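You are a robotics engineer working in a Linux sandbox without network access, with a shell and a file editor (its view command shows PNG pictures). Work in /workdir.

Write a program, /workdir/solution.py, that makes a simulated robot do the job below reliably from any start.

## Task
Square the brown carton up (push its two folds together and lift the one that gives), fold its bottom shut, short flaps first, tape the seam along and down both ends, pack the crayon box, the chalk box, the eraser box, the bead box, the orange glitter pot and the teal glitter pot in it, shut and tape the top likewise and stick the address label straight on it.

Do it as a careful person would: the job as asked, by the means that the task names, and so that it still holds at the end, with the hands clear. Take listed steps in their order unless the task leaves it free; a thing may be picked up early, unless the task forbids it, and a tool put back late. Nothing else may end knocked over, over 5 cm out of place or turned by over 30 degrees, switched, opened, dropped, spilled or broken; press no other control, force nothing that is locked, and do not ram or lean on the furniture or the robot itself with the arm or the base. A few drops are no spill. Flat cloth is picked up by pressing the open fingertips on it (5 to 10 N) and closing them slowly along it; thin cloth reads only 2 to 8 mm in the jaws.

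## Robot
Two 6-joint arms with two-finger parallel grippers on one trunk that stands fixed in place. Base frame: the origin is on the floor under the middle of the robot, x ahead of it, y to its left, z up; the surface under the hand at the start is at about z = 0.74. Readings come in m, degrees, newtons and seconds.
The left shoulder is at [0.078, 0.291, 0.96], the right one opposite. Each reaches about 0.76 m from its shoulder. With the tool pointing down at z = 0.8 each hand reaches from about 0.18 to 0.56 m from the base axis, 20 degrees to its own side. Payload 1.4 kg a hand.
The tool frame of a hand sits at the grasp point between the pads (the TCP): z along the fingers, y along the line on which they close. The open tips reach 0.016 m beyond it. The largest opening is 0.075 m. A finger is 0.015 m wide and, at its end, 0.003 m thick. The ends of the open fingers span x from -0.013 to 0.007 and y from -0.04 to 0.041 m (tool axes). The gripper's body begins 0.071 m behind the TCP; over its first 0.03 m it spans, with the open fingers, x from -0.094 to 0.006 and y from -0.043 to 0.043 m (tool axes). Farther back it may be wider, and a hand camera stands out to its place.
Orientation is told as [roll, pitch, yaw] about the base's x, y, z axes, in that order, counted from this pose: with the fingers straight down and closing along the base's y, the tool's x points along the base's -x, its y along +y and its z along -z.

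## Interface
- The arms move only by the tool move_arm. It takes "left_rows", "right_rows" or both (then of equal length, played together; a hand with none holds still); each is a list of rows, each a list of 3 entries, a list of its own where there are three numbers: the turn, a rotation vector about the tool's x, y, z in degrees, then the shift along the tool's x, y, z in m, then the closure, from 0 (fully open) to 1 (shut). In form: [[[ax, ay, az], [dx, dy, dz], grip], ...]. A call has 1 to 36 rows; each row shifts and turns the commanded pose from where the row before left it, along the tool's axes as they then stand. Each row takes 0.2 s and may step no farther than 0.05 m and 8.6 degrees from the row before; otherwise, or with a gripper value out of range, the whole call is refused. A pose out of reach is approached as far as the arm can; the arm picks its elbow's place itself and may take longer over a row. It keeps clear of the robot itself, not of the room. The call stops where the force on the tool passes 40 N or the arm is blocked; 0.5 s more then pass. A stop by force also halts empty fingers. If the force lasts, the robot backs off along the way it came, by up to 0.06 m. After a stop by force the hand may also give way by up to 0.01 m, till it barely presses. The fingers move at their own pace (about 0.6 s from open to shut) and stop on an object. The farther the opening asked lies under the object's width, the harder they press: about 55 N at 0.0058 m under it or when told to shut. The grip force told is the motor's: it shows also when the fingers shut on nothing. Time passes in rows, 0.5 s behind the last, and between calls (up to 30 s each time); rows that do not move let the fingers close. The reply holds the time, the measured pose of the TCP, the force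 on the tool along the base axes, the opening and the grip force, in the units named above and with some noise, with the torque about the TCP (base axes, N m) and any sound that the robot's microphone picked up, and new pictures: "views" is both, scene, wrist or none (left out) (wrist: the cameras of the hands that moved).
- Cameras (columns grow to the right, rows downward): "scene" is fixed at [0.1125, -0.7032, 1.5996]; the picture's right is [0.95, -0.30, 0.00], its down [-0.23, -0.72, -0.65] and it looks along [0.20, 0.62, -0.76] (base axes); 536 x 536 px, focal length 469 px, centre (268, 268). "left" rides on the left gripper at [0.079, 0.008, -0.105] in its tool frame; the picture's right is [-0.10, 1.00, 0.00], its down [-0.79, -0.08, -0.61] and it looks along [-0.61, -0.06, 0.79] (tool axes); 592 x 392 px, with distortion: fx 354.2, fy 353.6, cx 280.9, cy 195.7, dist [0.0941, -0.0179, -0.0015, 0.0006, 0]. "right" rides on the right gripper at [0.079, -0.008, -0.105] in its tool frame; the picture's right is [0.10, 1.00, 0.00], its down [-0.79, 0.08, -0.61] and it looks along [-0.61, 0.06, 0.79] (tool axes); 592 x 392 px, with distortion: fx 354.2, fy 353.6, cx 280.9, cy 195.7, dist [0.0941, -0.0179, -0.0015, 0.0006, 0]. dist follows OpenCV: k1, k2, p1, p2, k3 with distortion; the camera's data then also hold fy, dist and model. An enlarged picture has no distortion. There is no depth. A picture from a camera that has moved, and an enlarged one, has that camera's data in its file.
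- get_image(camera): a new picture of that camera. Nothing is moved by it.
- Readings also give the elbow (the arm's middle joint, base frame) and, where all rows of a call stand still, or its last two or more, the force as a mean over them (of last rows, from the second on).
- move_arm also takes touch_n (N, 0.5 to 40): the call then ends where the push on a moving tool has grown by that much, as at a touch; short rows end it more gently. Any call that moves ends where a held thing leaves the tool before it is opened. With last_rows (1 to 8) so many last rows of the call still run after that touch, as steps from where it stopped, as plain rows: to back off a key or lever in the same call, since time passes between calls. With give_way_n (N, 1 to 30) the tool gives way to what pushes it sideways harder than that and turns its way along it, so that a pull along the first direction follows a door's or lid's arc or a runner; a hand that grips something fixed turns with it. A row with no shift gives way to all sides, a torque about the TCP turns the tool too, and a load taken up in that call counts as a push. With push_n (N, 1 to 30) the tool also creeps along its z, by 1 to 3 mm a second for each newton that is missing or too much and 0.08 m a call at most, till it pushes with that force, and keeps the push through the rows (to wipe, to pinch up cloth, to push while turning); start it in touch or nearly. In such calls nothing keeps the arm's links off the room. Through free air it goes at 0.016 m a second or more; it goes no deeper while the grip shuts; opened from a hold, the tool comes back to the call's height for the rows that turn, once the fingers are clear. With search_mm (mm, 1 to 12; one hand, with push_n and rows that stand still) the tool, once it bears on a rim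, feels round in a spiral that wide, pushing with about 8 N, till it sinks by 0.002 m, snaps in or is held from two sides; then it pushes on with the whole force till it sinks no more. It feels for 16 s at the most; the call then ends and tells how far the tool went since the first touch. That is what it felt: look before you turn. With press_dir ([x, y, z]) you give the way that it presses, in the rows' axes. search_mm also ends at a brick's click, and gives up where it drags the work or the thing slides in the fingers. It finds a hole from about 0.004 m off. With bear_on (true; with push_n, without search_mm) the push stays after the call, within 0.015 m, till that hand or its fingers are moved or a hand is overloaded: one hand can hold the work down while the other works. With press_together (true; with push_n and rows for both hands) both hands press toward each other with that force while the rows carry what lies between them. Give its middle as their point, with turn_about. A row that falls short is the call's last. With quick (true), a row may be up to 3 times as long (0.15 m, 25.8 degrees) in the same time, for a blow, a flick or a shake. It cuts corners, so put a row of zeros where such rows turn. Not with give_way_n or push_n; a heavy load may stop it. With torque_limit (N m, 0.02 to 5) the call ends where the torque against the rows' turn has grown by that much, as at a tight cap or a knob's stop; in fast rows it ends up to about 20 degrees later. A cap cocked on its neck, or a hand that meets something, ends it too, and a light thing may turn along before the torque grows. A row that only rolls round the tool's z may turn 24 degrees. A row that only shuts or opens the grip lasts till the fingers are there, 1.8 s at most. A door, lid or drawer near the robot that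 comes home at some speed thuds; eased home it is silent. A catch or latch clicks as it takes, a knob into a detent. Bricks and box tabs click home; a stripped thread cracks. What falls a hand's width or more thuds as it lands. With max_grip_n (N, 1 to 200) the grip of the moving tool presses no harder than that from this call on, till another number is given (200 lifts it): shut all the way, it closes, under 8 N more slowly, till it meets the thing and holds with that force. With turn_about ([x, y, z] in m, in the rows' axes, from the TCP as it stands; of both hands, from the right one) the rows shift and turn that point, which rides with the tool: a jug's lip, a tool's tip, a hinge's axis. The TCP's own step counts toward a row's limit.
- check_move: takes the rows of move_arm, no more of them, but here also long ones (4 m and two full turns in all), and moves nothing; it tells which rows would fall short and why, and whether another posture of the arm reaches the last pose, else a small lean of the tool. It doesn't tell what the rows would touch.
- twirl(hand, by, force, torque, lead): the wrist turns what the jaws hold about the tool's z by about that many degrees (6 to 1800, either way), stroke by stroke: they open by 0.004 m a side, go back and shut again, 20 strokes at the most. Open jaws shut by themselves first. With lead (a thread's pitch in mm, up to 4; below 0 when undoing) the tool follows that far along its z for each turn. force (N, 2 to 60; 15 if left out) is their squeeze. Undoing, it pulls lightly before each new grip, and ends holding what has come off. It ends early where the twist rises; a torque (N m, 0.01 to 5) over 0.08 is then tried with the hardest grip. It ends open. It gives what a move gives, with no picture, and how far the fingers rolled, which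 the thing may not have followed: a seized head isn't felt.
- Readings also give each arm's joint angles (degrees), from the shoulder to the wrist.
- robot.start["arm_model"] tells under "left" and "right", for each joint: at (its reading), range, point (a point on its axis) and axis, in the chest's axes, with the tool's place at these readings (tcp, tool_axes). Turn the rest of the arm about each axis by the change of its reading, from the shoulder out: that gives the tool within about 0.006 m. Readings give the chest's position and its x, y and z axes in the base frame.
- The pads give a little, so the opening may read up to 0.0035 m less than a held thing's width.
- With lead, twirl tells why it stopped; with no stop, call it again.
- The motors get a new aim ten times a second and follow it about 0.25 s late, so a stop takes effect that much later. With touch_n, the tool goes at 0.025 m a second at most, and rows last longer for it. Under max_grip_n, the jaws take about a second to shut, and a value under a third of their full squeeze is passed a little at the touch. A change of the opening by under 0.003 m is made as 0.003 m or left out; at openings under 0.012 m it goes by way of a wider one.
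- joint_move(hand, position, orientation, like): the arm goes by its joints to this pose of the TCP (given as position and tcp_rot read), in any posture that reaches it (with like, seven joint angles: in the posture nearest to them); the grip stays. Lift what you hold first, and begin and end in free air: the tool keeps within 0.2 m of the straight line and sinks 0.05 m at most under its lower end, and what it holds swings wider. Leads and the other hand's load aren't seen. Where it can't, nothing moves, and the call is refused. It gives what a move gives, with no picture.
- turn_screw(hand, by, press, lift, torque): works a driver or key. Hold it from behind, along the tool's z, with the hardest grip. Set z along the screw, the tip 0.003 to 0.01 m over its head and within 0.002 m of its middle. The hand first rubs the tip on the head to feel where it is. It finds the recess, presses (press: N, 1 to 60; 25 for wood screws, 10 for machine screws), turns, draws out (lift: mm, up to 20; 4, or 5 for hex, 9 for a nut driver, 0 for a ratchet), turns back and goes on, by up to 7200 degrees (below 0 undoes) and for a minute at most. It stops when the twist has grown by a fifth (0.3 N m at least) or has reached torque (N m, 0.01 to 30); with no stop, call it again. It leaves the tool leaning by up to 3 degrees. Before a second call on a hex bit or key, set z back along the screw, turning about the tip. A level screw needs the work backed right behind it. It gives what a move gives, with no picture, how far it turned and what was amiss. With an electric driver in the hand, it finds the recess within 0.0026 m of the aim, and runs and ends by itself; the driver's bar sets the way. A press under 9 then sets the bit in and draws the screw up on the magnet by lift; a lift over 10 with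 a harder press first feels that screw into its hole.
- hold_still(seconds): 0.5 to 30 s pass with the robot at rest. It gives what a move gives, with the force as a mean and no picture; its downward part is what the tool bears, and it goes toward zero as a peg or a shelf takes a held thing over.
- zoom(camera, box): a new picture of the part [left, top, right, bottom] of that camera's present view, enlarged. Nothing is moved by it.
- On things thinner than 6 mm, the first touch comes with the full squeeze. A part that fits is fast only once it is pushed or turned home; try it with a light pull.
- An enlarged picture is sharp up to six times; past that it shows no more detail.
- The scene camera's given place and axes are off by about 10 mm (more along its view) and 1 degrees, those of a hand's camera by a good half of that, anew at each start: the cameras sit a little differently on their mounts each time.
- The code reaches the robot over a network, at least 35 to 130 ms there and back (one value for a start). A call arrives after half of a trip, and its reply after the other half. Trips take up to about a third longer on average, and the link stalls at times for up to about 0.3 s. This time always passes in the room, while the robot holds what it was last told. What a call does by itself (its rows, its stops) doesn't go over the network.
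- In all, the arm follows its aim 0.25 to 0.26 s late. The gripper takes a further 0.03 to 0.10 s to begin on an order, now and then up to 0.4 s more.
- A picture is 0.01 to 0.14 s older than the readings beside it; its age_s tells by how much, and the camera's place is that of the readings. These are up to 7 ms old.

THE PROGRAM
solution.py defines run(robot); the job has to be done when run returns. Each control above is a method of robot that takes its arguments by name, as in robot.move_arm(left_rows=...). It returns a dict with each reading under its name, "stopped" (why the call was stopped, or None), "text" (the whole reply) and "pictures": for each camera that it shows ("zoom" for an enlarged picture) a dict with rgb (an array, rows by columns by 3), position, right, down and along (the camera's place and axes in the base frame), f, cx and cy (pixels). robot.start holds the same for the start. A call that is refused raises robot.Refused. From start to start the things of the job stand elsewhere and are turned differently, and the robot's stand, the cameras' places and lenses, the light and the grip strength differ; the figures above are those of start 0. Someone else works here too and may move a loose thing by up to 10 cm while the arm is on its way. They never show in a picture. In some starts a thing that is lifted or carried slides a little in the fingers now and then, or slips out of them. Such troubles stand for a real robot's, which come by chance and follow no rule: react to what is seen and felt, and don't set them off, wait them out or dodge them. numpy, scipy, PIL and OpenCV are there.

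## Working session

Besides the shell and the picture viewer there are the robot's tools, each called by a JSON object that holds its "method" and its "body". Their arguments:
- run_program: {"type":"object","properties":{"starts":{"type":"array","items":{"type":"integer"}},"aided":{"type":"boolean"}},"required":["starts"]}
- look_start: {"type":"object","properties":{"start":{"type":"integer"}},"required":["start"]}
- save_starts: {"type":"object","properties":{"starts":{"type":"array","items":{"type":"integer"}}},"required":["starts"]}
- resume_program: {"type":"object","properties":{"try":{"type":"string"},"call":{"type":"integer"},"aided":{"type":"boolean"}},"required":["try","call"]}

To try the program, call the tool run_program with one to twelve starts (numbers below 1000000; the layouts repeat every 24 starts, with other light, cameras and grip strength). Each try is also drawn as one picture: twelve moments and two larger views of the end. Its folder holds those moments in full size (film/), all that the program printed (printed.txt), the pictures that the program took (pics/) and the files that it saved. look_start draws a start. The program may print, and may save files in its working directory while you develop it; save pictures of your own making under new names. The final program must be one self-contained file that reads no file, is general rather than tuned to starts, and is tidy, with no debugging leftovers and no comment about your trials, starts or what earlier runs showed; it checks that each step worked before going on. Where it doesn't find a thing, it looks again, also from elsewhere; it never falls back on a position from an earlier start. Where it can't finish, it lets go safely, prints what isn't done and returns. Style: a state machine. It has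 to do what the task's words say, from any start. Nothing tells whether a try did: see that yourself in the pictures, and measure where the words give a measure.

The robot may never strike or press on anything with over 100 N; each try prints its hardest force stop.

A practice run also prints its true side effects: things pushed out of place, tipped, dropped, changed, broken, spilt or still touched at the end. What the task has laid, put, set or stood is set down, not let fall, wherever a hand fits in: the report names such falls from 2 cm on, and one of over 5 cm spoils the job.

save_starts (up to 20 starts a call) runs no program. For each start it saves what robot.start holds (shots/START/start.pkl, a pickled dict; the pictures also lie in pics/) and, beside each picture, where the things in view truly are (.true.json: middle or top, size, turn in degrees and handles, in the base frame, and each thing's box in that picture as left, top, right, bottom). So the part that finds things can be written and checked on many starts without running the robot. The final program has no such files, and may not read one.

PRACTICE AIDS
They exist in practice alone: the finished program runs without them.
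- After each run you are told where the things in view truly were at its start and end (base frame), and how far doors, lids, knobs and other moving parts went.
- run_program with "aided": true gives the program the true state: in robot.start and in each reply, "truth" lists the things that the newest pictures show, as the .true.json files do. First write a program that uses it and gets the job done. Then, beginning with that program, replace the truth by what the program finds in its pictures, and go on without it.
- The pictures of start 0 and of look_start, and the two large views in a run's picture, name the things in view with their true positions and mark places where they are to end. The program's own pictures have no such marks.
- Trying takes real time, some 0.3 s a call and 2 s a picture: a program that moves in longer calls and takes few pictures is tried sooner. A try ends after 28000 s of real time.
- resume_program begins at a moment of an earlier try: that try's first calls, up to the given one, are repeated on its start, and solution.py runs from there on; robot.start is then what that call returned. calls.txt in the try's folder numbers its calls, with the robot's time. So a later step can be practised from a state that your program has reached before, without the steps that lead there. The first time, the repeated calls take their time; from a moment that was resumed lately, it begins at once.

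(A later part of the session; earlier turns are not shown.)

```bash
cd /workdir && cat > src/g5_pack.py <<'E'


# ---------------------------------------------------------------- packing
#
# The hand with its camera is nearly as long as the carton. It lays the flat boxes in the far half, leaning
# far over and wholly inside, and stands the pots at the near end with its camera outside the near flap.

Good = namedtuple("Good", "size goes_to tilts")
Grip = namedtuple("Grip", "turn along height tilt skew lean")
FLOOR = -.040
GENTLE = 12
GOODS = {"crayon box": Good(vec(.092, .052, .02), vec(.047, -.03, 0), (34, 46)),
         "chalk box": Good(vec(.084, .044, .024), vec(.051, .033, 0), (34, 46)),
         "eraser box": Good(vec(.07, .045, .028), vec(.058, -.03, .02), (34, 46)),
         "bead box": Good(vec(.06, .04, .03), vec(.062, .033, .024), (34, 46)),
         "orange glitter pot": Good(vec(.038, .038, .042), vec(-.07, -.027, 0), (-6, 14)),
         "teal glitter pot": Good(vec(.038, .038, .042), vec(-.07, .027, 0), (-6, 14))}


def is_round(good):
    return good.size[0] == good.size[1]


def solid(good, place):
    return block(place, good.size * vec(-.5, -.5, 0), good.size * vec(.5, .5, 1))


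def rim(good):
    """Points round the bottom and the top of a thing."""
    if is_round(good):
        return np.array([vec(cos(a) / 2, sin(a) / 2, z) for a in range(0, 360, 45) for z in (0, 1)]) * good.size
    return corners_of(solid(good, BASE))


def gripping(grip):
    """The tool pose of a grip in the thing's frame. Closing jaws take the skew and the lean out of it."""
    return tip_at(rot(Z, grip.turn) @ vec(grip.along, 0, grip.height),
                  rot(Z, grip.turn + grip.skew) @ rot(X, grip.lean) @ pointing(0, grip.tilt))


def section(good, grip):
    """How much of the opening a thing takes up."""
    width = good.size[1] if grip.turn % 180 == 0 else good.size[0]
    return width / cos(grip.skew) + .015 * abs(sin(grip.skew))


def grips(good, to_pack):
    """All grips on a thing, or only those in which it can be packed."""
    length, _, height = good.size
    if is_round(good):
        return [Grip(turn, 0, .028 if tilt < 30 else .024, tilt, 0, 0)
                for turn in range(0, 360, 10) for tilt in range(0, 29 if to_pack else 57, 4)]
    ends = [length / 2 - .02] + ([] if to_pack else [0, .024 - length / 2])
    options = [Grip(turn, along, height / 2 - .003 + .0003 * abs(lean), tilt, skew, lean)
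               for turn in range(0, 360, 180 if to_pack else 90) for along in (ends if turn % 180 == 0 else [0])
               for tilt in range(26 if to_pack else 2, 51, 4) for skew in range(-30, 31, 6) for lean in range(-12, 13, 6)]
    return [grip for grip in options if section(good, grip) < .065]


def best_grip(body, name, place, to_pack):
    """The best grip on a thing where it lies, and the room that it leaves."""
    good = GOODS[name]
    options = grips(good, to_pack)
    around = [part for key, thing in body.things.items() if key != name for part in getattr(thing, "panels", [thing])]
    poses = stack([place @ gripping(grip) for grip in options])
    rooms = np.min([body.ease("left", poses.shifted(up * Z), around, width=opening(good), touched=[TABLE_TOP])
                    for up in (0, .06)], 0)
    liked = np.mean(good.tilts)
    best = np.argmin(crowding(rooms[:, None], 12) + [
        .5 * abs(grip.tilt - liked) + .03 * grip.skew ** 2 + .15 * grip.lean ** 2 for grip in options])
    log("  grip", name, to_pack, options[best], round(rooms[best]))
    return options[best], rooms[best]


def opening(good):
    return min(good.size[1] + .028, WIDEST)


def pick(body, name, place, grip):
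    """Take a thing up gently, and tell whether the jaws hold it."""
    good, arm = GOODS[name], body.left
    pose = place @ gripping(grip)
    width = section(good, grip._replace(skew=0))
    body.travel("left", pose.shifted(.06 * Z), closure(max(opening(good), section(good, grip) + .02)))
    body.move(left=pose.shifted((good.size[2] - grip.height + .008) * Z), speed=.1)
    body.settle("left")
    body.move(left=pose, speed=.06)
    body.settle("left", tries=1)
    body.move(left=[1] * 5, max_grip_n=GENTLE)
    arms("shut", ["left"])
    del body.things[name]
    grip = grip._replace(skew=0, lean=0, height=grip.height + (arm.tip - pose @ TIP)[2])
    arm.carry(gripping(grip).inverse(), np.c_[rim(good), np.full(len(rim(good)), .002)], .4, good.size[2] / 2 * Z)
    return body.move(left=pose.shifted(.08 * Z), speed=.1) and abs(arm.width - width) < .006


def release(body, pose):
    arm = body.left
    body.move(left=pose, speed=.05)
    body.settle("left", tries=1)
    arm.carry()
    body.move(left=[closure(arm.width + .014)] * 3, max_grip_n=200)


def set_aside(body, name, places):
    """Put the held thing down at the best of these places, turned so that it can be taken up for packing."""
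    good, arm = GOODS[name], body.left
    tool = arm.held.inverse()
    turn = heading(tool.R[:, 1]) - 90
    places = [level(x, y, TABLE, heading((x - .06, y - .3)) + swing - turn) for x, y in places for swing in (-30, 0, 30)]
    again = gripping(Grip(turn, good.size[0] / 2 - .02, good.size[2] / 2, np.mean(good.tilts), 0, 0))
    around = body.solids[1:]
    rooms = np.transpose([body.ease("left", stack([place @ pose for place in places]).shifted(up * Z), around, width=WIDEST)
                          for pose, up in ((tool, 0), (tool, .08), (again, 0))])
    best = np.argmin(crowding(rooms, 22) + [20 * norm(place.p - arm.tip) for place in places])
    place = places[best]
    log("  aside", place.p, round(place.yaw), ints(rooms[best]))
    body.travel("left", (place @ tool).shifted(.08 * Z))
    body.move(left=(place @ tool).shifted(.015 * Z), speed=.1)
    body.settle("left")
    release(body, place @ tool)
    body.things[name] = solid(good, place)
    body.move(left=arm.aimed.shifted(.07 * Z), speed=.1)
    return place


def way_in(body, carton, good):
    """Tool poses from the held thing's place in the carton up to above the flaps."""
    arm, sides = body.left, carton.walls + carton.flaps_up(None)
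    points = arm.held @ rim(good)
    middle = points.mean(0)
    turns = np.array([rot(Z, swing) @ rot(X, lean) @ pointing(0, tilt) for swing in range(-12, 13, 4)
                      for lean in range(-12, 13, 4) for tilt in np.linspace(*good.tilts, 5)])
    lowest = (turns @ (points - middle).T)[:, 2].min(1)
    tilted = np.degrees(np.arccos((turns @ arm.held.R)[:, 2, 2].clip(-1, 1)))
    shifts = vec(*[(x, y, z) for x in np.arange(-.012, .013, .003) for y in (-.005, 0, .005)
                   for z in (np.arange(0, .03, .004) if is_round(good) else [0])])
    places = (good.goes_to + FLOOR * Z - lowest[:, None] * Z - turns @ middle)[:, None] + shifts
    poses = Pose(carton.pose @ places.reshape(-1, 3), carton.pose.R @ np.repeat(turns, len(shifts), 0))
    more = dict(obstacles=sides, width=arm.width + .014)
    rooms = body.ease("left", poses, **more)
    best = np.argmin(crowding(rooms[:, None], 15) + (.08 * tilted[:, None] ** 2 + np.abs(shifts) @ vec(300, 1000, 2500)).ravel())
    way = [Pose(poses.p[best], poses.R[best])]
    log("  in", ints(1000 * carton.pose.local(way[0] @ TIP)), "room", round(rooms[best]), "tilted", round(tilted[best // len(shifts)]), "up", shifts[best % len(shifts)], ints(100 * turns[best // len(shifts)][:, 2]))
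    steps = vec(*[(x, y, .024) for x in range(-12, 13, 3) for y in range(-12, 13, 3)]) * vec(.001, .001, 1)
    while (way[-1] @ points)[:, 2].min() < carton.hinge(LEFT).p[2] + FLAP + .02:
        rooms = np.min([body.ease("left", Pose(way[-1].p + part * steps @ carton.pose.R.T,
                                               np.repeat(way[0].R[None], len(steps), 0)), **more) for part in (.5, 1, 1.5)], 0)
        best = np.argmin(crowding(rooms[:, None], 26) + 300 * np.abs(steps).sum(1))
        way.append(way[-1].shifted(carton.pose.R @ steps[best])); log("     ", ints(1000 * steps[best]), round(rooms[best]))
    return way


def put_in(body, carton, name):
    """Set the held thing down in the carton, and tell whether it got there in the hand."""
    way = way_in(body, carton, GOODS[name])
    if not body.travel("left", way[-1].shifted(.015 * Z)):
        return False
    body.move(left=way[-1], speed=.08)
    body.settle("left"); dbg("above")
    arrived = body.move(left=way[-2:0:-1], speed=.06); dbg("in")
    if arrived:
        release(body, way[0]); dbg("let go")
    body.move(left=way[1:], speed=.08)
    return arrived
E
cat src/*.py > tmp/lib.py; cat > dev/t4.py <<'E'
from off import *
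import time
lib.ints=ints; lib.dbg=lib.arms=lambda *a:None
b=fake_body(); b.things['card']=block(BASE,(.8,-.4,.7),(1.2,.4,1.08))
for W in (standing(.47,-.05,-38,lower=SHUT),standing(.51,-.07,-42,lower=SHUT)):
  b.things['carton']=W
  for name in ('crayon box','bead box','teal glitter pot'):
    g=GOODS[name]; grip=Grip(0,0,.028,8,0,0) if is_round(g) else Grip(0,g.size[0]/2-.02,g.size[2]/2-.003,40,0,0)
    b.left.carry(gripping(grip).inverse(), np.c_[rim(g), np.full(len(rim(g)), .002)], .4, g.size[2] / 2 * Z); b.left.width=g.size[1]
    t=time.time(); w=way_in(b,W,g); print(name,time.time()-t)
b.left.carry(); b.things.pop('card'); b.things['carton']=standing(.47,-.05,-38,lower=SHUT); lib.log=lambda *a:None
for n in range(24):
    T=truth(n); P={k:level(*T[k]['centre'][:2],TABLE,T[k]['yaw']) for k in GOODS if k in T}
    b.things.update({k:solid(GOODS[k],p) for k,p in P.items()}); s='%2d'%n
    for k,p in P.items():
        g,r=best_grip(b,k,p,True); s+=' %s %3d'%(k[:3],r)
        if r<6: g,r=best_grip(b,k,p,False); s+='/%2d'%r
        else: s+='   '
        b.things.pop(k)
    print(s)
E
cd dev; python3 t4.py
```

```text
  in (73,-30,-20) room 10 tilted 13 up [-0.     0.005  0.   ] (67,-29,-68)
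      (0,0,24) 10
      (0,0,24) 10
      (0,0,24) 10
      (0,0,24) 10
      (-3,3,24) 11
      (-6,6,24) 16
      (-12,0,24) 22
      (-12,0,24) 22
crayon box 0.4697136878967285
  in (72,29,0) room 12 tilted 12 up [-0.    -0.005  0.   ] (63,20,-75)
      (0,0,24) 12
      (0,0,24) 12
      (0,0,24) 12
      (0,0,24) 14
      (-12,-3,24) 17
      (-12,0,24) 18
      (-12,3,24) 18
bead box 0.40555739402770996
  in (-72,26,-5) room 12 tilted 12 up [-0.003  0.     0.004] (1,14,-99)
      (0,0,24) 11
      (-3,0,24) 9
      (0,6,24) 7
      (-3,6,24) 3
      (-12,0,24) 2
      (-12,12,24) 0
      (-12,12,24) -3
      (-12,12,24) -7
teal glitter pot 2.9044137001037598
  in (73,-30,-20) room 10 tilted 13 up [-0.     0.005  0.   ] (67,-29,-68)
      (0,0,24) 10
      (0,0,24) 10
      (0,0,24) 10
      (0,0,24) 8
      (-6,0,24) 9
      (-12,0,24) 10
      (-12,-12,24) 12
      (-12,-12,24) 13
crayon box 0.34958314895629883
  in (72,30,1) room 11 tilted 9 up [-0.    -0.005  0.   ] (65,24,-72)
      (0,0,24) 9
      (-3,0,24) 8
      (-3,0,24) 6
      (-3,0,24) 6
      (-12,0,24) 8
      (-12,0,24) 10
      (-12,0,24) 11
bead box 0.3136296272277832
  in (-70,26,2) room 11 tilted 8 up [-0.     0.     0.012] (16,14,-98)
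      (-3,-3,24) 9
      (-3,-3,24) 8
      (-3,0,24) 5
      (-12,0,24) 3
      (-12,0,24) 3
      (-12,0,24) 3
      (-12,6,24) 4
      (-12,3,24) -1
teal glitter pot 1.461705207824707
 0 cra  12    cha  25    era  26    bea  13    ora  18    tea  18   
 1 cra  11    cha   7    era  28    bea  37    ora  38    tea  41   
 2 cra  17    cha  26    era  25    bea  28    ora  23    tea  18   
 3 cra   9    cha  12    era  11    bea  21    ora -14/13 tea  10   
 4 cra  16    cha  13    era  30    bea  10    ora  37    tea  20   
 5 cra  39    cha  28    era  18    bea  23    ora  11    tea -28/10
 6 cra  11    cha  22    era  17    bea  29    ora  -7/13 tea  15   
 7 cra  13    cha  18    era  13    bea  19    ora  16    tea -40/11
 8 cra  26    cha  24    era  11    bea  11    ora -31/14 tea  30   
 9 cra  18    cha  28    era  28    bea  31    ora  -6/12 tea  10   
10 cra  24    cha  41    era  11    bea  23    ora  13    tea  47   
11 cra  39    cha  15    era   7    bea   0/ 6 ora  14    tea   4/12
12 cra  22    cha  13    era  10    bea  18    ora  33    tea  21   
13 cra  18    cha  34    era  -2/ 8 bea  30    ora  14    tea  12   
14 cra  35    cha  33    era  14    bea  11    ora  13    tea  20   
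15 cra  39    cha  39    era   9    bea   8    ora -28/10 tea  10   
16 cra  16    cha  16    era  24    ora  26    tea  21   
17 cra  10    cha  41    era   6    bea  37    ora -85/ 0 tea  12   
18 cra  39    cha  12    era  13    bea  31    ora -26/11 tea  12   
19 cra  12    cha  28    era  15    bea  23    ora  16    tea  13   
20 cra  14    cha  41    era  10    bea  12    ora  11    tea  14   
21 cra  28    cha  36    era  31    bea  44    ora  10    tea  -6/13
22 cra  39    cha  25    era   9    bea  23    ora  12    tea  14   
23 cra  19    cha  27    era  29    bea  10    ora  24    tea -12/14
```

```bash
cd /workdir && python3 - <<'E'
s=open('/workdir/src/g5_pack.py').read()
a=s.index('    steps = vec(*[(x, y, .024)'); b=s.index('    return way\n')
s=s[:a]+'''    steps = vec(*[(x / 1000, y / 1000, .024) for x in range(-12, 13, 3) for y in range(-12, 13, 3)] * 2)
    tilts = np.repeat([0, 4], len(steps) // 2)
    while (way[-1] @ points)[:, 2].min() < carton.hinge(LEFT).p[2] + FLAP + .02:
        ahead = [tip_at(way[-1] @ TIP + part * steps @ carton.pose.R.T, Rotation.from_rotvec(
            -part * tilts[:, None] * carton.pose.R[:, 1], degrees=True).as_matrix() @ way[-1].R) for part in (1, .5, 1.5)]
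        rooms = np.min([body.ease("left", poses, **more) for poses in ahead], 0)
        best = np.argmin(crowding(rooms[:, None], 24) + 300 * np.abs(steps).sum(1) + 2 * tilts)
        way.append(Pose(ahead[0].p[best], ahead[0].R[best])); log("     ", ints(1000 * steps[best]), tilts[best], round(rooms[best]))
'''+s[b:]
open('/workdir/src/g5_pack.py','w').write(s)
E
cat src/*.py > tmp/lib.py; cd dev; sed -i 's/^for n in range(24)/for n in range(0)/' t4.py; python3 t4.py | tr -s ' ' | tr '\n' ' '; cd ..
cat > dev/x47.py <<'E'
def good_true(name):
    t=SPY.truth[name]; return level(*t['centre'][:2],TABLE,t['yaw'])
def goods_in(C):
    for n in GOODS:
        t=SPY.truth[n]; p=C.pose.local(t['centre'])
        if norm(p)<.13: log('      ',n,t['call'],ints(1000*p),round(wrap(t['yaw']-C.pose.yaw,180)),t.get('tilt'))
def experiment(job, body, state):
    global dbg
    def box():
        t=SPY.truth['brown carton inside']; return standing(*t['top'][:2],t['yaw']+180,lower=SHUT)
    def dbg(t): arms(t,['left']); snap(t,job.C.pose.p)
    body.look('scene')
    for n in GOODS:
        if state=='upright' or n in body.things: body.things[n]=solid(GOODS[n],good_true(n))
    free=[(x,y) for x in np.arange(.35,.52,.03) for y in np.arange(.15,.5,.03)]
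    for n in GOODS:
        if n not in body.things: continue
        place=good_true(n); job.C=body.things['carton']=box()
        g,r=best_grip(body,n,place,True)
        if r<6 or n=='teal glitter pot':
            g,r=best_grip(body,n,place,False); log(pick(body,n,place,g)); place=set_aside(body,n,free); snap('aside',place.p); place=good_true(n); log(place.p)
            g,r=best_grip(body,n,place,True)
        log(pick(body,n,place,g)); snap('picked',place.p,.15)
        log(put_in(body,job.C,n)); body.leave('left')
        body.travel('left',tip_at(vec(.42,.25,.95),pointing(0,20))); snap('done',job.C.pose.p,.18); goods_in(box()); checkpoint(n.split()[0])
E
sed -i 's/; log("     ", ints(1000 \* steps\[best\]), tilts\[best\], round(rooms\[best\]))//' src/g5_pack.py; dev/b.sh dev/x47.py runs/076_start14/ck_0346_upright.pkl
```

```text
 in (73,-30,-20) room 10 tilted 13 up [-0. 0.005 0. ] (67,-29,-68)  (0,0,24) 0 10  (0,0,24) 0 10  (0,0,24) 0 10  (0,0,24) 0 10  (-3,3,24) 0 11  (-6,6,24) 0 16  (-12,0,24) 0 22  (-12,0,24) 0 22 crayon box 0.5646147727966309  in (72,29,0) room 12 tilted 12 up [-0. -0.005 0. ] (63,20,-75)  (0,0,24) 0 12  (0,0,24) 0 12  (0,0,24) 0 12  (0,0,24) 0 14  (-12,-9,24) 4 19  (-12,0,24) 0 22  (-12,0,24) 0 22 bead box 0.4850778579711914  in (-72,26,-5) room 12 tilted 12 up [-0.003 0. 0.004] (1,14,-99)  (3,-6,24) 4 15  (9,0,24) 4 17  (0,0,24) 4 19  (0,0,24) 4 21  (0,0,24) 4 23  (-6,0,24) 0 22  (-12,0,24) 0 22  (0,0,24) 4 23 teal glitter pot 3.025658369064331  in (73,-30,-20) room 10 tilted 13 up [-0. 0.005 0. ] (67,-29,-68)  (0,0,24) 0 10  (0,0,24) 0 10  (0,0,24) 0 10  (0,0,24) 4 9  (0,0,24) 0 10  (-6,3,24) 0 11  (-12,0,24) 4 16  (-12,0,24) 4 21  (-12,0,24) 0 24 crayon box 0.45313096046447754  in (72,30,1) room 11 tilted 9 up [-0. -0.005 0. ] (65,24,-72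)  (0,0,24) 4 10  (0,0,24) 0 11  (0,0,24) 0 11  (0,0,24) 0 10  (-12,0,24) 0 12  (-12,0,24) 4 16  (-12,0,24) 4 21 bead box 0.3854513168334961  in (-70,26,2) room 11 tilted 8 up [-0. 0. 0.012] (16,14,-98)  (6,-3,24) 4 12  (3,-3,24) 4 15  (0,0,24) 4 18  (0,0,24) 4 20  (0,0,24) 4 23  (-9,0,24) 0 22  (-12,0,24) 0 22  (0,0,24) 4 23 teal glitter pot 1.4945991039276123 resume: runs/076_start14/ck_0346_upright.pkl
```

{"method": "resume_program", "body": {"try": "076_start14", "call": 346, "aided": true}}

```text
start 14: the program ran to its end; ended at 663 s after 51 calls; force stops 0; side effects: none; picture: runs/078_start14/film.png
truly, at the start (base frame, m): brown carton middle [0.458, 0.111, 0.742], turned -97.0 degrees; crayon box middle [0.397, 0.357, 0.75], turned -139.0 degrees; brown carton inside top [0.419, 0.116, 0.818], turned -97.0 degrees; chalk box middle [0.515, 0.395, 0.752], turned -133.0 degrees; eraser box middle [0.652, 0.281, 0.754], turned -88.0 degrees; bead box middle [0.668, 0.488, 0.755], turned 157.0 degrees; orange glitter pot middle [0.612, 0.379, 0.761], turned -89.0 degrees; teal glitter pot middle [0.458, 0.507, 0.761], turned 27.0 degrees; address label middle [0.58, -0.406, 0.815], turned -89.0 degrees; brown carton back bottom flap middle [0.357, -0.027, 0.751], turned to 0.0 degrees (shut 90.0, open 0.0); brown carton back wall middle [0.44, -0.037, 0.751], turned to 178.0 degrees (shut 90.0, open 0.0); brown carton front bottom flap middle [0.375, 0.122, 0.742], turned to 0.0 degrees (shut 90.0, open 0.0); brown carton left bottom flap middle [0.383, 0.151, 0.748], turned to 0.0 degrees (shut 90.0, open 0.0); brown carton left wall middle [0.462, 0.141, 0.748], turned to 2.0 degrees (shut 90.0, open 0.0); brown carton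 back top flap middle [0.523, -0.048, 0.751], turned to 0.0 degrees (shut 90.0, open 0.0); brown carton front top flap middle [0.542, 0.101, 0.742], turned to 0.0 degrees (shut 90.0, open 0.0)
truly, at the end (base frame, m): brown carton middle [0.431, -0.112, 0.787], turned 143.0 degrees; crayon box middle [0.495, -0.094, 0.757], turned 130.0 degrees; brown carton inside top [0.477, -0.051, 0.748], turned 143.0 degrees; chalk box middle [0.541, -0.052, 0.768], turned 147.0 degrees; eraser box middle [0.652, 0.281, 0.754], turned -88.0 degrees; bead box middle [0.668, 0.488, 0.755], turned 157.0 degrees; orange glitter pot middle [0.612, 0.379, 0.761], turned -89.0 degrees; teal glitter pot middle [0.458, 0.507, 0.761], turned 27.0 degrees; address label middle [0.58, -0.406, 0.815], turned -89.0 degrees; red tape gun middle [0.315, -0.499, 0.769], turned 48.0 degrees; brown carton right top flap middle [0.393, 0.013, 0.867], turned to 1.2 degrees (shut 90.0, open 0.0); brown carton back top flap middle [0.524, 0.009, 0.871], turned to 1.4 degrees (shut 90.0, open 0.0); brown carton right wall middle [0.392, 0.014, 0.787], turned to 90.2 degrees (shut 90.0, open 0.0); brown carton back wall middle [0.524, 0.01, 0.787], turned to 89.8 degrees (shut 90.0, open 0.0); brown carton right bottom flap middle [0.423, -0.01, 0.746], turned to 89.8 degrees (shut 90.0, open 0.0); brown carton back bottom flap middle [0.501, -0.021, 0.742], turned to 90.1 degrees (shut 90.0, open 0.0)
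truly, parts that move: brown carton back bottom flap turns from 90 (shut) to 0 (open) degrees: 0 at the start, 0 to 90.3 on the way, 90.1 at the end; brown carton back wall turns from 90 (shut) to 0 (open) degrees: 178 at the start, 89.8 to 178 on the way, 89.8 at the end; brown carton front bottom flap turns from 90 (shut) to 0 (open) degrees: 0 at the start, 0 to 90.3 on the way, 90.1 at the end; brown carton left bottom flap turns from 90 (shut) to 0 (open) degrees: 0 at the start, 0 to 89.9 on the way, 89.8 at the end; brown carton left wall turns from 90 (shut) to 0 (open) degrees: 2 at the start, 2 to 90.2 on the way, 90.2 at the end; brown carton back top flap turns from 90 (shut) to 0 (open) degrees: 0 at the start, 0 to 1.4 on the way, 1.4 at the end; brown carton front top flap turns from 90 (shut) to 0 (open) degrees: 0 at the start, 0 to 1.1 on the way, 1.1 at the end; brown carton right bottom flap turns from 90 (shut) to 0 (open) degrees: 90 at the start, 89.8 to 90 on the way, 89.8 at the end
failed: y", line 779, in travel
    raise Trouble(f"the {hand} arm cannot reach")
<run_path>.Trouble: the left arm cannot reach
```

```bash
cd /workdir && dev/l.sh 6 0.48
```

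```text
/workdir/runs/078_start14
  grip crayon box True Grip(turn=180, along=np.float64(0.026), height=np.float64(0.007), tilt=38, skew=0, lean=0) 36
#355 t600 shut l (420,374,748) e(4,0,1) r(0,-1,0) f(3,1,-4) w54 F4 L(20,10,-32)
True
   #357 picked  Kb:90 Rb:90
 
#362 t612 above l (491,-81,954) e(0,-1,-5) r(0,0,0) f(-2,2,3) w52 F5 L(-18,-12,9)
   #363 above 
#364 t616 in l (512,-108,795) e(-1,4,3) r(0,1,0) f(3,-5,-6) w52 F2 L(10,9,-10)
   #365 in  Kb:90 Fb:90 Lb:90
#368 t619 let go l (511,-116,765) e(0,-2,-2) r(-1,-1,0) f(3,-4,-5) w66 F3 L(18,12,-26)
   #369 let go  Kb:90 Fb:90 Lb:90
True
   #372 done  Kb:90 Rb:90
       crayon box 372 (40,-24,-31) -14 0
== crayon #372 t626 wall 39
  grip chalk box True Grip(turn=180, along=np.float64(0.022000000000000002), height=np.float64(0.009000000000000001), tilt=38, skew=0, lean=0) 34
#380 t637 shut l (534,413,752) e(4,2,4) r(1,-1,0) f(1,1,-2) w51 F2 L(12,12,-22)
True
   #382 picked  Kb:90 Rb:90
 
#387 t648 above l (520,-56,961) e(2,-1,-1) r(0,0,0) f(-3,2,4) w44 F3 L(-13,-7,0)
   #388 above 
#389 t653 in l (550,-65,798) e(-4,2,3) r(1,1,0) f(4,-3,-4) w44 F2 L(10,9,-10)
   #390 in  Kb:90 Fb:90 Lb:90
#393 t656 let go l (558,-71,773) e(5,-4,3) r(-1,-1,0) f(4,-2,-6) w58 F4 L(26,14,-23)
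   #394 let go  Kb:90 Fb:90 Lb:90
True
   #397 done  Kb:90 Rb:90
       crayon box 397 (40,-24,-31) -13 0
       chalk box 397 (52,38,-20) 4 27
== chalk #397 t663 wall 80
  grip eraser box True Grip(turn=0, along=np.float64(0.015000000000000003), height=np.float64(0.011), tilt=46, skew=18, lean=0) -9
  grip eraser box False Grip(turn=0, along=np.float64(-0.011000000000000003), height=np.float64(0.014599999999999998), tilt=50, skew=6, lean=12) -8
Traceback (most recent call last):
  File "solution.py", line 1753, in run
    experiment(job, job.body, state)
    ~~~~~~~~~~^^^^^^^^^^^^^^^^^^^^^^
  File "solution.py", line 1811, in experiment
    g,r=best_grip(body,n,place,False); log(pick(body,n,place,g)); place=set_aside(body,n,free); snap('aside',place.p); place=good_true(n); log(place.p)
                                           ~~~~^^^^^^^^^^^^^^^^
  File "solution.py", line 1533, in pick
    body.travel("left", pose.shifted(.06 * Z), closure(max(opening(good), section(good, grip) + .02)))
    ~~~~~~~~~~~^^^^^^^^^^^^^^^^^^^^^^^^^^^^^^^^^^^^^^^^^^^^^^^^^^^^^^^^^^^^^^^^^^^^^^^^^^^^^^^^^^^^^^^
  File "solution.py", line 779, in travel
    raise Trouble(f"the {hand} arm cannot reach")
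<run_path>.Trouble: the left arm cannot reach

end #397 t663 wall 81
```

View /workdir/tmp/m.png

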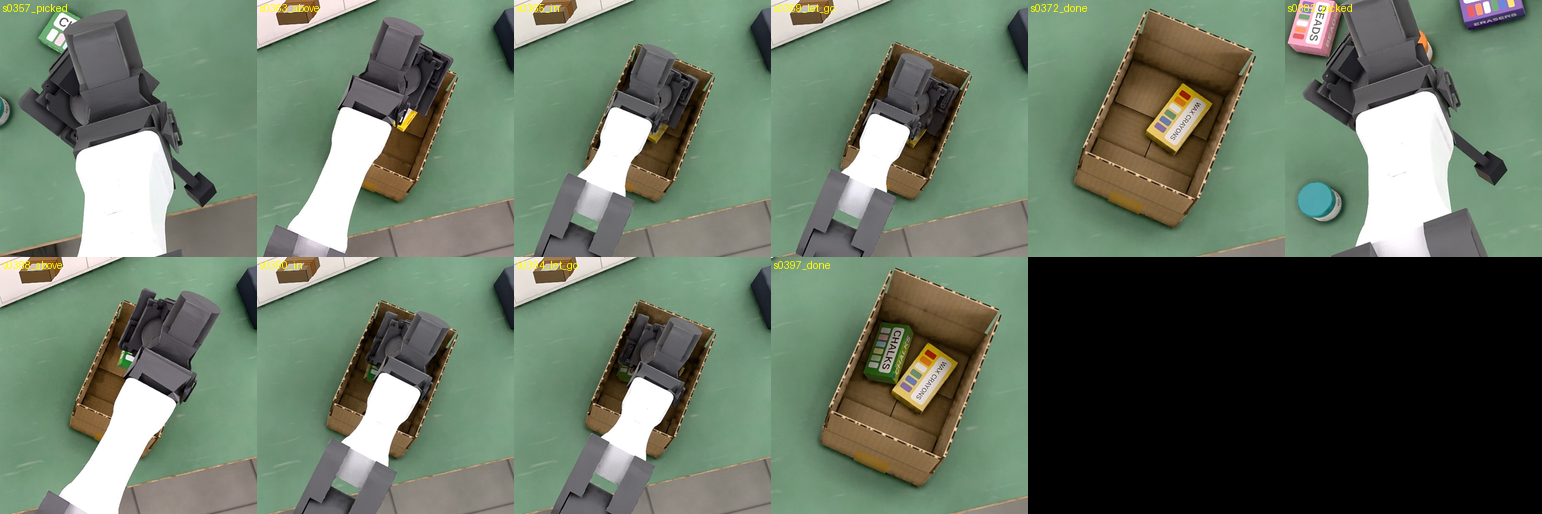

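```bash
cd /workdir && python3 - <<'E'
s=open('/workdir/src/g5_pack.py').read()
s=s.replace('''    body.move(left=[1] * 5, max_grip_n=GENTLE)
''','''    body.shut("left", GENTLE)
''')
s=s.replace('''    best = np.argmin(crowding(rooms[:, None], 15) + (.08 * tilted[:, None] ** 2 + np.abs(shifts) @ vec(300, 1000, 2500)).ravel())
''','''    across = places[:, :, 1:2] + (turns @ points.T)[:, None, 1]
    over_the_middle = np.maximum(np.sign(good.goes_to[1]) * (DIVIDE - across), 0).max(-1)
    best = np.argmin(crowding(rooms[:, None], 13) + (.08 * tilted[:, None] ** 2 + (1500 * over_the_middle) ** 2
                                                     + np.abs(shifts) @ vec(300, 300, 2500)).ravel())
''').replace("FLOOR = -.040","FLOOR, DIVIDE = -.040, .004").replace("for y in (-.005, 0, .005)","for y in (-.006, -.003, 0, .003, .006)").replace('''"up", shifts[best % len(shifts)]''','''"up", shifts[best % len(shifts)], "over %.0f yaw %.0f" % (1000 * over_the_middle.ravel()[best], wrap(heading((turns[best // len(shifts)] @ arm.held.R)[:, 0]), 180))''')
s=s.replace("vec(.047, -.03, 0)","vec(.047, -.027, 0)").replace("vec(.058, -.03, .02)","vec(.058, -.025, .02)").replace("vec(.051, .033, 0)","vec(.051, .031, 0)").replace("vec(.062, .033, .024)","vec(.062, .03, .024)")
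s=s.replace("range(-12, 13, 4)\n                      for lean in range(-12, 13, 4)","range(-12, 13, 4)\n                      for lean in range(-16, 17, 4)")
open('/workdir/src/g5_pack.py','w').write(s)
s=open('/workdir/src/d_body.py').read()
s=s.replace('''    def wait(self, seconds):''','''    def shut(self, hand, force=200):
        """Close the jaws with at most this force, and wait until they are at rest."""
        for _ in range(4):
            before = self.arms[hand].width
            self.move(**{hand: [1] * 3}, max_grip_n=force)
            if before - self.arms[hand].width < .001:
                return

    def wait(self, seconds):''')
open('/workdir/src/d_body.py','w').write(s)
s=open('/workdir/dev/x47.py').read()
s=s.replace("    body.look('scene')\n","    body.look('scene'); body.things['card']=block(BASE,(.75,-.4,.7),(1.2,.2,1.08))\n").replace("def dbg(t): arms(t,['left']); snap(t,job.C.pose.p)","def dbg(t): arms(t,['left'])").replace("; snap('picked',place.p,.15)","")
open('/workdir/dev/x47.py','w').write(s)
E
cat src/*.py > tmp/lib.py; cd dev;  sed -i "s/for name in ('crayon box','bead box','teal glitter pot')/for name in GOODS/" t4.py; python3 t4.py | grep " in "; cd ..; dev/b.sh dev/x47.py runs/076_start14/ck_0346_upright.pkl
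```

```text
  in (73,-25,-26) room 12 tilted 16 up [-0.     0.003  0.   ] over 0 yaw 0 (64,-21,-74)
  in (73,29,-25) room 12 tilted 16 up [-0.    -0.003  0.   ] over 0 yaw 0 (64,21,-74)
  in (73,-23,-6) room 11 tilted 8 up [-0.     0.003  0.   ] over 1 yaw -4 (63,-15,-76)
  in (72,32,2) room 11 tilted 12 up [-0.  0.  0.] over 0 yaw 7 (65,25,-72)
  in (-75,-21,-9) room 10 tilted 10 up [-0.006  0.006  0.   ] over 0 yaw -1 (-2,-7,-100)
  in (-72,26,-5) room 12 tilted 12 up [-0.003  0.     0.004] over 0 yaw -11 (1,14,-99)
  in (76,-24,-22) room 12 tilted 16 up [0.003 0.003 0.   ] over 0 yaw 1 (68,-20,-70)
  in (73,33,-22) room 11 tilted 16 up [-0.  0.  0.] over 0 yaw 3 (67,25,-70)
  in (73,-27,-3) room 11 tilted 9 up [-0.  0.  0.] over 0 yaw -8 (66,-20,-72)
  in (72,32,2) room 11 tilted 12 up [-0.  0.  0.] over 0 yaw 7 (65,25,-72)
  in (-70,-21,1) room 11 tilted 4 up [-0.     0.006  0.012] over 0 yaw 0 (16,-7,-99)
  in (-70,26,2) room 11 tilted 8 up [-0.     0.     0.012] over 0 yaw -0 (16,14,-98)
resume: runs/076_start14/ck_0346_upright.pkl
```

{"method": "resume_program", "body": {"try": "076_start14", "call": 346, "aided": true}}

```text
start 14: the program ran to its end; ended at 850 s after 158 calls; force stops 0; side effects: none; picture: runs/079_start14/film.png
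truly, at the start (base frame, m): brown carton middle [0.458, 0.111, 0.742], turned -97.0 degrees; crayon box middle [0.397, 0.357, 0.75], turned -139.0 degrees; brown carton inside top [0.419, 0.116, 0.818], turned -97.0 degrees; chalk box middle [0.515, 0.395, 0.752], turned -133.0 degrees; eraser box middle [0.652, 0.281, 0.754], turned -88.0 degrees; bead box middle [0.668, 0.488, 0.755], turned 157.0 degrees; orange glitter pot middle [0.612, 0.379, 0.761], turned -89.0 degrees; teal glitter pot middle [0.458, 0.507, 0.761], turned 27.0 degrees; address label middle [0.58, -0.406, 0.815], turned -89.0 degrees; brown carton back bottom flap middle [0.357, -0.027, 0.751], turned to 0.0 degrees (shut 90.0, open 0.0); brown carton back wall middle [0.44, -0.037, 0.751], turned to 178.0 degrees (shut 90.0, open 0.0); brown carton front bottom flap middle [0.375, 0.122, 0.742], turned to 0.0 degrees (shut 90.0, open 0.0); brown carton left bottom flap middle [0.383, 0.151, 0.748], turned to 0.0 degrees (shut 90.0, open 0.0); brown carton left wall middle [0.462, 0.141, 0.748], turned to 2.0 degrees (shut 90.0, open 0.0); brown carton back top flap middle [0.523, -0.048, 0.751], turned to 0.0 degrees (shut 90.0, open 0.0); brown carton front top flap middle [0.542, 0.101, 0.742], turned to 0.0 degrees (shut 90.0, open 0.0)
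truly, at the end (base frame, m): brown carton middle [0.432, -0.112, 0.787], turned 142.0 degrees; crayon box middle [0.497, -0.101, 0.757], turned 137.0 degrees; brown carton inside top [0.479, -0.051, 0.748], turned 142.0 degrees; chalk box middle [0.542, -0.054, 0.759], turned 143.0 degrees; eraser box middle [0.509, -0.113, 0.781], turned -47.0 degrees; bead box middle [0.546, -0.065, 0.786], turned 153.0 degrees; orange glitter pot middle [0.394, -0.021, 0.768], turned -111.0 degrees; teal glitter pot middle [0.43, 0.024, 0.768], turned -50.0 degrees; address label middle [0.58, -0.406, 0.815], turned -89.0 degrees; red tape gun middle [0.315, -0.499, 0.769], turned 48.0 degrees; brown carton right top flap middle [0.395, 0.014, 0.867], turned to 0.4 degrees (shut 90.0, open 0.0); brown carton back top flap middle [0.526, 0.009, 0.871], turned to 0.7 degrees (shut 90.0, open 0.0); brown carton right wall middle [0.395, 0.014, 0.787], turned to 90.2 degrees (shut 90.0, open 0.0); brown carton back wall middle [0.526, 0.009, 0.787], turned to 89.8 degrees (shut 90.0, open 0.0); brown carton right bottom flap middle [0.425, -0.01, 0.746], turned to 89.8 degrees (shut 90.0, open 0.0); brown carton back bottom flap middle [0.503, -0.021, 0.742], turned to 90.1 degrees (shut 90.0, open 0.0)
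truly, parts that move: brown carton back bottom flap turns from 90 (shut) to 0 (open) degrees: 0 at the start, 0 to 90.2 on the way, 90.1 at the end; brown carton back wall turns from 90 (shut) to 0 (open) degrees: 178 at the start, 89.8 to 178 on the way, 89.8 at the end; brown carton front bottom flap turns from 90 (shut) to 0 (open) degrees: 0 at the start, 0 to 90.2 on the way, 90.1 at the end; brown carton left bottom flap turns from 90 (shut) to 0 (open) degrees: 0 at the start, 0 to 89.9 on the way, 89.8 at the end; brown carton left wall turns from 90 (shut) to 0 (open) degrees: 2 at the start, 2 to 90.2 on the way, 90.2 at the end; brown carton back top flap turns from 90 (shut) to 0 (open) degrees: 0 at the start, 0 to 1.4 on the way, 0.7 at the end; brown carton front top flap turns from 90 (shut) to 0 (open) degrees: 0 at the start, 0 to 1.1 on the way, 1.1 at the end; brown carton right wall turns from 90 (shut) to 0 (open) degrees: 90.2 at the start, 90.2 to 90.2 on the way, 90.2 at the end
```

```bash
cd /workdir && dev/l.sh 4 0.6 | sed 's/np.float64//g'
```

```text
/workdir/runs/079_start14
  grip crayon box True Grip(turn=180, along=(0.026), height=(0.007), tilt=38, skew=0, lean=0) 36
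#357 t602 shut l (421,374,747) e(6,0,1) r(0,-1,0) f(4,2,-7) w52 F6 L(20,10,-30)
True
 
#362 t612 above l (493,-83,955) e(-1,0,-1) r(0,0,0) f(1,-2,-2) w52 F6 L(17,-14,-4)
#363 t616 in l (516,-108,788) e(-2,3,-1) r(1,1,0) f(4,-5,-6) w52 F2 L(17,9,-10)
#366 t620 let go l (521,-115,765) e(4,-4,1) r(-1,-1,0) f(1,-2,-2) w66 F7 L(-7,17,-22)
True
   #369 done  Kb:90 Rb:90
       crayon box 369 (43,-23,-31) -2 0
== crayon #369 t626 wall 40
  grip chalk box True Grip(turn=180, along=(0.022000000000000002), height=(0.009000000000000001), tilt=38, skew=0, lean=0) 34
#379 t640 shut l (530,412,750) e(1,1,2) r(0,0,0) f(2,0,-3) w44 F4 L(12,9,-11)
True
 
#385 t651 above l (526,-56,956) e(-1,-1,-2) r(0,0,0) f(-2,2,2) w44 F3 L(-7,9,9)
#386 t655 in l (549,-67,794) e(-5,1,4) r(1,1,0) f(4,-3,-4) w44 F1 L(10,9,-10)
#389 t659 let go l (561,-69,771) e(7,-1,5) r(-1,-2,0) f(3,-2,-5) w58 F6 L(26,-7,-20)
True
   #392 done  Kb:90 Rb:90
       crayon box 392 (43,-24,-31) -3 0
       chalk box 392 (51,36,-29) 1 0
== chalk #392 t665 wall 85
  grip eraser box True Grip(turn=0, along=(0.015000000000000003), height=(0.012799999999999999), tilt=38, skew=30, lean=6) 14
#402 t679 shut l (653,266,752) e(2,0,-1) r(0,-1,0) f(3,-1,-5) w45 F5 L(16,23,-25)
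True
 
#408 t690 above l (491,-87,979) e(1,-1,2) r(0,0,0) f(-3,2,2) w45 F6 L(-4,-18,9)
#409 t694 in l (519,-111,812) e(-3,3,3) r(0,1,0) f(3,-4,-5) w45 F2 L(10,9,-10)
#412 t698 let go l (524,-115,787) e(2,-1,3) r(-1,-1,0) f(2,-3,-4) w59 F6 L(16,-7,-20)
True
   #415 done  Kb:90 Rb:90
       crayon box 415 (43,-22,-31) -3 0
       chalk box 415 (52,38,-29) 1 0
       eraser box 415 (60,-22,-7) -8 0
== eraser #415 t704 wall 126
  grip bead box True Grip(turn=180, along=(0.009999999999999998), height=(0.012), tilt=46, skew=6, lean=0) 11
#425 t719 shut l (679,484,750) e(2,0,-2) r(0,-1,0) f(0,0,0) w39 F1 L(-2,19,-22)
True
 
#431 t730 above l (533,-56,955) e(0,0,3) r(0,0,0) f(-3,2,3) w39 F3 L(-22,-20,19)
#432 t734 in l (553,-69,815) e(-3,1,7) r(0,0,0) f(4,-3,-4) w39 F3 L(10,9,-10)
#435 t737 let go l (557,-72,790) e(2,-2,6) r(0,-1,0) f(3,-2,-5) w53 F8 L(24,-7,-9)
True
   #438 done  Kb:90 Rb:90
       crayon box 438 (44,-28,-31) -5 0
       chalk box 438 (52,38,-29) 1 0
       eraser box 438 (61,-30,-7) -9 0
       bead box 438 (61,30,-2) 11 0
== bead #438 t743 wall 170
  grip orange glitter pot True Grip(turn=70, along=0, height=0.028, tilt=24, skew=0, lean=0) 13
#448 t755 shut l (611,378,766) e(0,-1,-2) r(0,0,0) f(2,0,-5) w37 F4 L(13,17,-17)
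True
 
#453 t770 above l (414,-16,958) e(1,-1,0) r(0,0,0) f(-2,3,6) w37 F4 L(-18,-18,4)
#454 t773 in l (422,-26,817) e(0,1,3) r(0,-1,0) f(-1,0,0) w37 F9 L(10,-9,10)
#457 t777 let go l (411,-26,787) e(0,0,-3) r(0,0,0) f(0,-1,3) w51 F4 L(-10,-7,-15)
True
   #460 done  Kb:90 Rb:90
       crayon box 460 (44,-28,-31) -5 0
       chalk box 460 (52,38,-29) 1 0
       eraser box 460 (61,-30,-7) -9 0
       bead box 460 (61,30,-2) 11 0
       orange glitter pot 460 (-84,-21,-20) -77 0
== orange #460 t782 wall 215
  grip teal glitter pot True Grip(turn=0, along=0, height=0.028, tilt=4, skew=0, lean=0) 20
  grip teal glitter pot False Grip(turn=0, along=0, height=0.028, tilt=4, skew=0, lean=0) 20
#470 t795 shut l (458,507,764) e(1,1,-4) r(0,-1,0) f(1,-1,-5) w37 F4 L(12,21,-24)
True
  aside [0.44 0.48 0.74] -5 (30,26,30)
   #481 aside 
[0.441 0.481 0.74 ]
  grip teal glitter pot True Grip(turn=0, along=0, height=0.028, tilt=4, skew=0, lean=0) 27
#491 t820 shut l (444,483,768) e(4,2,0) r(0,-1,0) f(1,0,-4) w38 F4 L(12,1,-16)
True
 
#497 t836 above l (424,14,982) e(4,-2,8) r(-1,-1,0) f(-1,0,0) w38 F9 L(17,-32,13)
#498 t840 in l (433,9,804) e(-1,1,-2) r(0,0,0) f(-1,1,-1) w38 F9 L(17,-9,10)
#501 t844 let go l (433,14,785) e(-1,1,3) r(0,0,0) f(-1,1,-2) w51 F8 L(24,-27,25)
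True
   #504 done  Kb:90 Rb:90
       crayon box 504 (45,-28,-31) -5 0
       chalk box 504 (51,36,-29) 1 0
       eraser box 504 (62,-30,-7) -9 0
       bead box 504 (61,30,-2) 11 0
       orange glitter pot 504 (-85,-29,-20) -73 0
       teal glitter pot 504 (-85,29,-20) -12 0
== teal #504 t850 wall 290
end #504 t850 wall 290
```

View /workdir/tmp/m.png

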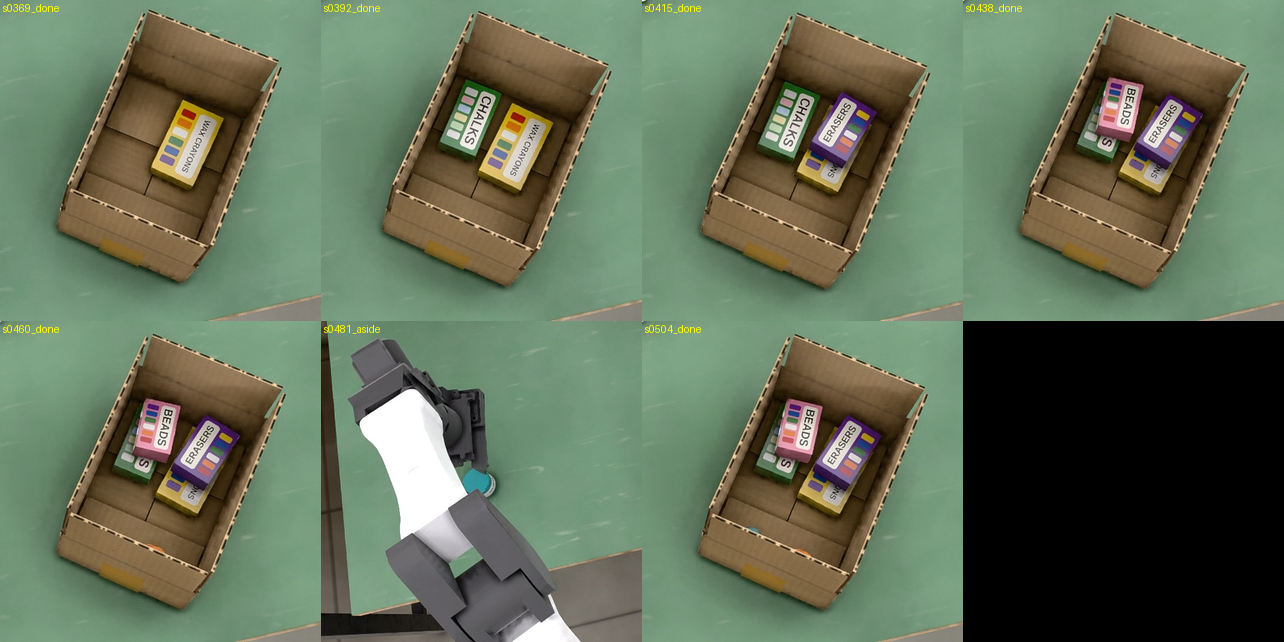

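```bash
cd /workdir; cat > dev/t5.py <<'E'
from off import *
lib.ints=ints; lib.dbg=lib.arms=lambda *a:None
b=fake_body(); b.things['card']=block(BASE,(.8,-.4,.7),(1.2,.4,1.08)); b.approach=b.move=b.bear=lambda *a,**k:None
for W in (standing(.475,-.05,-38,lower=SHUT),standing(.45,-.05,-42,lower=SHUT),standing(.51,-.07,-42,lower=SHUT)):
    print(W.pose.p); true_up(b,W,W); Folding(b,W.folded([FAR],28))
E
cd dev; python3 t5.py
```

```text
[ 0.475 -0.05   0.788]
  hold right F (0.01, -28, 1) (17,22,22,28,10,24,35)
  cup [30. 70.] 12
  cup [30. 35.] 40
  stance F (0.005, 15, -10) (18,15,17,18,19,16,16,17)
  stance N (-0.005, 3, 0) (29,24,23,20,19,16,16,16)
  hold left L (-0.09, 60, -1) (20,29,28,25,24,9,10)
  hold left R (0.05, -36, 1) (31,35,38,37,19,40,37)
  attitude right (17,15,11,20,20,20,20,20,20) (10,58,-81)
[ 0.45  -0.05   0.788]
  hold right F (0.02, -20, 1) (19,24,24,31,13,28,34)
  cup [10. 65.] 14
  cup [10. 35.] 23
  stance F (-0.005, 6, -5) (19,15,18,16,18,17,17,19)
  stance N (-0.015, 0, 5) (31,24,23,20,18,17,17,16)
  hold left L (-0.08, 60, -1) (18,22,24,16,16,1,-3)
  hold left R (0.05, -40, 1) (38,41,43,36,19,45,42)
  attitude right (18,21,17,21,21,21,21,21,21) (20,35,-91)
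[ 0.51  -0.07   0.788]
  hold right F (0.0, -32, 1) (14,19,19,28,9,24,33)
  cup [10. 70.] 21
  cup [10. 70.] 48
  stance F (0.01, 21, -10) (16,12,15,17,17,14,13,12)
  stance N (0.005, 6, -5) (28,24,23,21,20,16,16,16)
  hold left L (-0.09, 64, -1) (16,27,26,24,26,10,16)
  hold left R (0.05, -40, 1) (30,33,35,35,18,35,32)
  attitude right (15,17,10,18,18,18,18,18,18) (10,58,-81)
```

```bash
cd /workdir && python3 - <<'E'
s=open('/workdir/src/g2_flaps.py').read()
a=s.index('def true_up('); b=s.index('def crease_far_flap')
s=s[:a]+'''def cups(body, carton, goal, partners):
    """The left hand's poses for taking the carton by its corner, and for holding it at the goal."""
    options = vec(*[(swing, tilt) for swing in range(10, 46, 5) for tilt in range(30, 71, 5)])
    room = np.min([body.ease("left", stack([cup(goal, *o) for o in options]), [TABLE_TOP], partner=partner, width=.05)
                   for partner in partners[3:5]], 0)
    last = options[np.argmax(np.minimum(room, 20) - .1 * abs(options[:, 0] - 30))]
    log("  cup", last, round(room.max()))
    room = body.easiest("left", [[drawn_back(cup(carton, *o), d) for d in (.04, 0)] for o in options], [TABLE_TOP],
                        partner=partners[1], width=.05)
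    first = options[np.argmax(np.minimum(room, 15) - .1 * abs(options - last).sum(1))]
    log("  cup", first, round(room.max()))
    return cup(carton, *first), cup(goal, *last)


def lean_far_flap(body, carton, goal=None):
    """Pinch the far flap and lean it in. With a goal, first bring the carton there and square it by a corner."""
    keys = pinch_keys(carton.upper[FAR], 0, 25, 55) + [Key(28, 28, .045, .045, True), clear_of(28)]
    _, way = best_hold(body, "right", FAR, keys, [carton, carton, goal or carton], holds(-4, 4))
    body.approach("right", way[0], closure(.045), 0)
    body.move(right=[way[1], 1, 1, 1, 1], speed=.08)
    if goal:
        first, last = cups(body, carton, goal, body.right.angles(stack(way)))
        body.approach("left", first, closure(.05), .04)
        body.move(left=first, speed=.06)
        body.move(last, way[2], speed=.05, spin=20)
    body.move(right=[(way[3], -1.5 * Z), way[4], (way[5], FREE)] + [closure(.045)] * 3 + [way[6]], speed=.08, spin=30)
    if goal:
        body.move(left=drawn_back(body.left.aimed, .04), speed=.08)


'''+s[b:]
open('/workdir/src/g2_flaps.py','w').write(s)
E
cat > dev/x48.py <<'E'
def experiment(job, body, state):
    global dbg
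    def see(tag):
        arms(tag); snap(tag,job.C.pose.p+.05*Z,.22); t=SPY.truth['brown carton inside']
        up=[now(n+' top flap') if fresh('brown carton '+n+' top flap') else a for n,a in zip(('right','left','front','back'),job.C.upper)]
        job.C=standing(*t['top'][:2],t['yaw']+180,upper=tuple(up),lower=SHUT); log('    box',ints(1000*job.C.pose.p),round(job.C.pose.yaw),ints(up),t['call']); return job.C
    dbg=see
    if state=='teal':
        body.park('left'); C=body.things['carton']=see('start'); lean_far_flap(body,C); C=body.things['carton']=see('leaned')
        job.F=Folding(body,C); job.F.short_flaps(body); checkpoint('shorts'); state='shorts'
    if state=='shorts':
        job.F.left_flap(body); checkpoint('left'); state='left'
        if body.interrupted or job.C.upper[LEFT]<80: return
    if state=='left':
        job.F.right_flap(body); C=see('shut'); checkpoint('shut'); state='shut'
        if C.upper[RIGHT]<80: return
    if state=='shut':
        body.things.pop('gun',None); take_gun(body,job.rest,REVERSED); checkpoint('held'); state='held'
    if state=='held':
        T=Taping(body,job.C); T.begin(); dbg('begun'); T.hold_down(job.C); T.finish(); dbg('cut')
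        lay_gun(body,job.rest); body.move(left=[FREE,body.left.aimed.shifted(.04*Z)]); body.park('left','right'); see('taped')
        checkpoint('taped'); state='taped'
E
dev/b.sh dev/x48.py runs/079_start14/ck_0504_teal.pkl
```

```text
resume: runs/079_start14/ck_0504_teal.pkl
```

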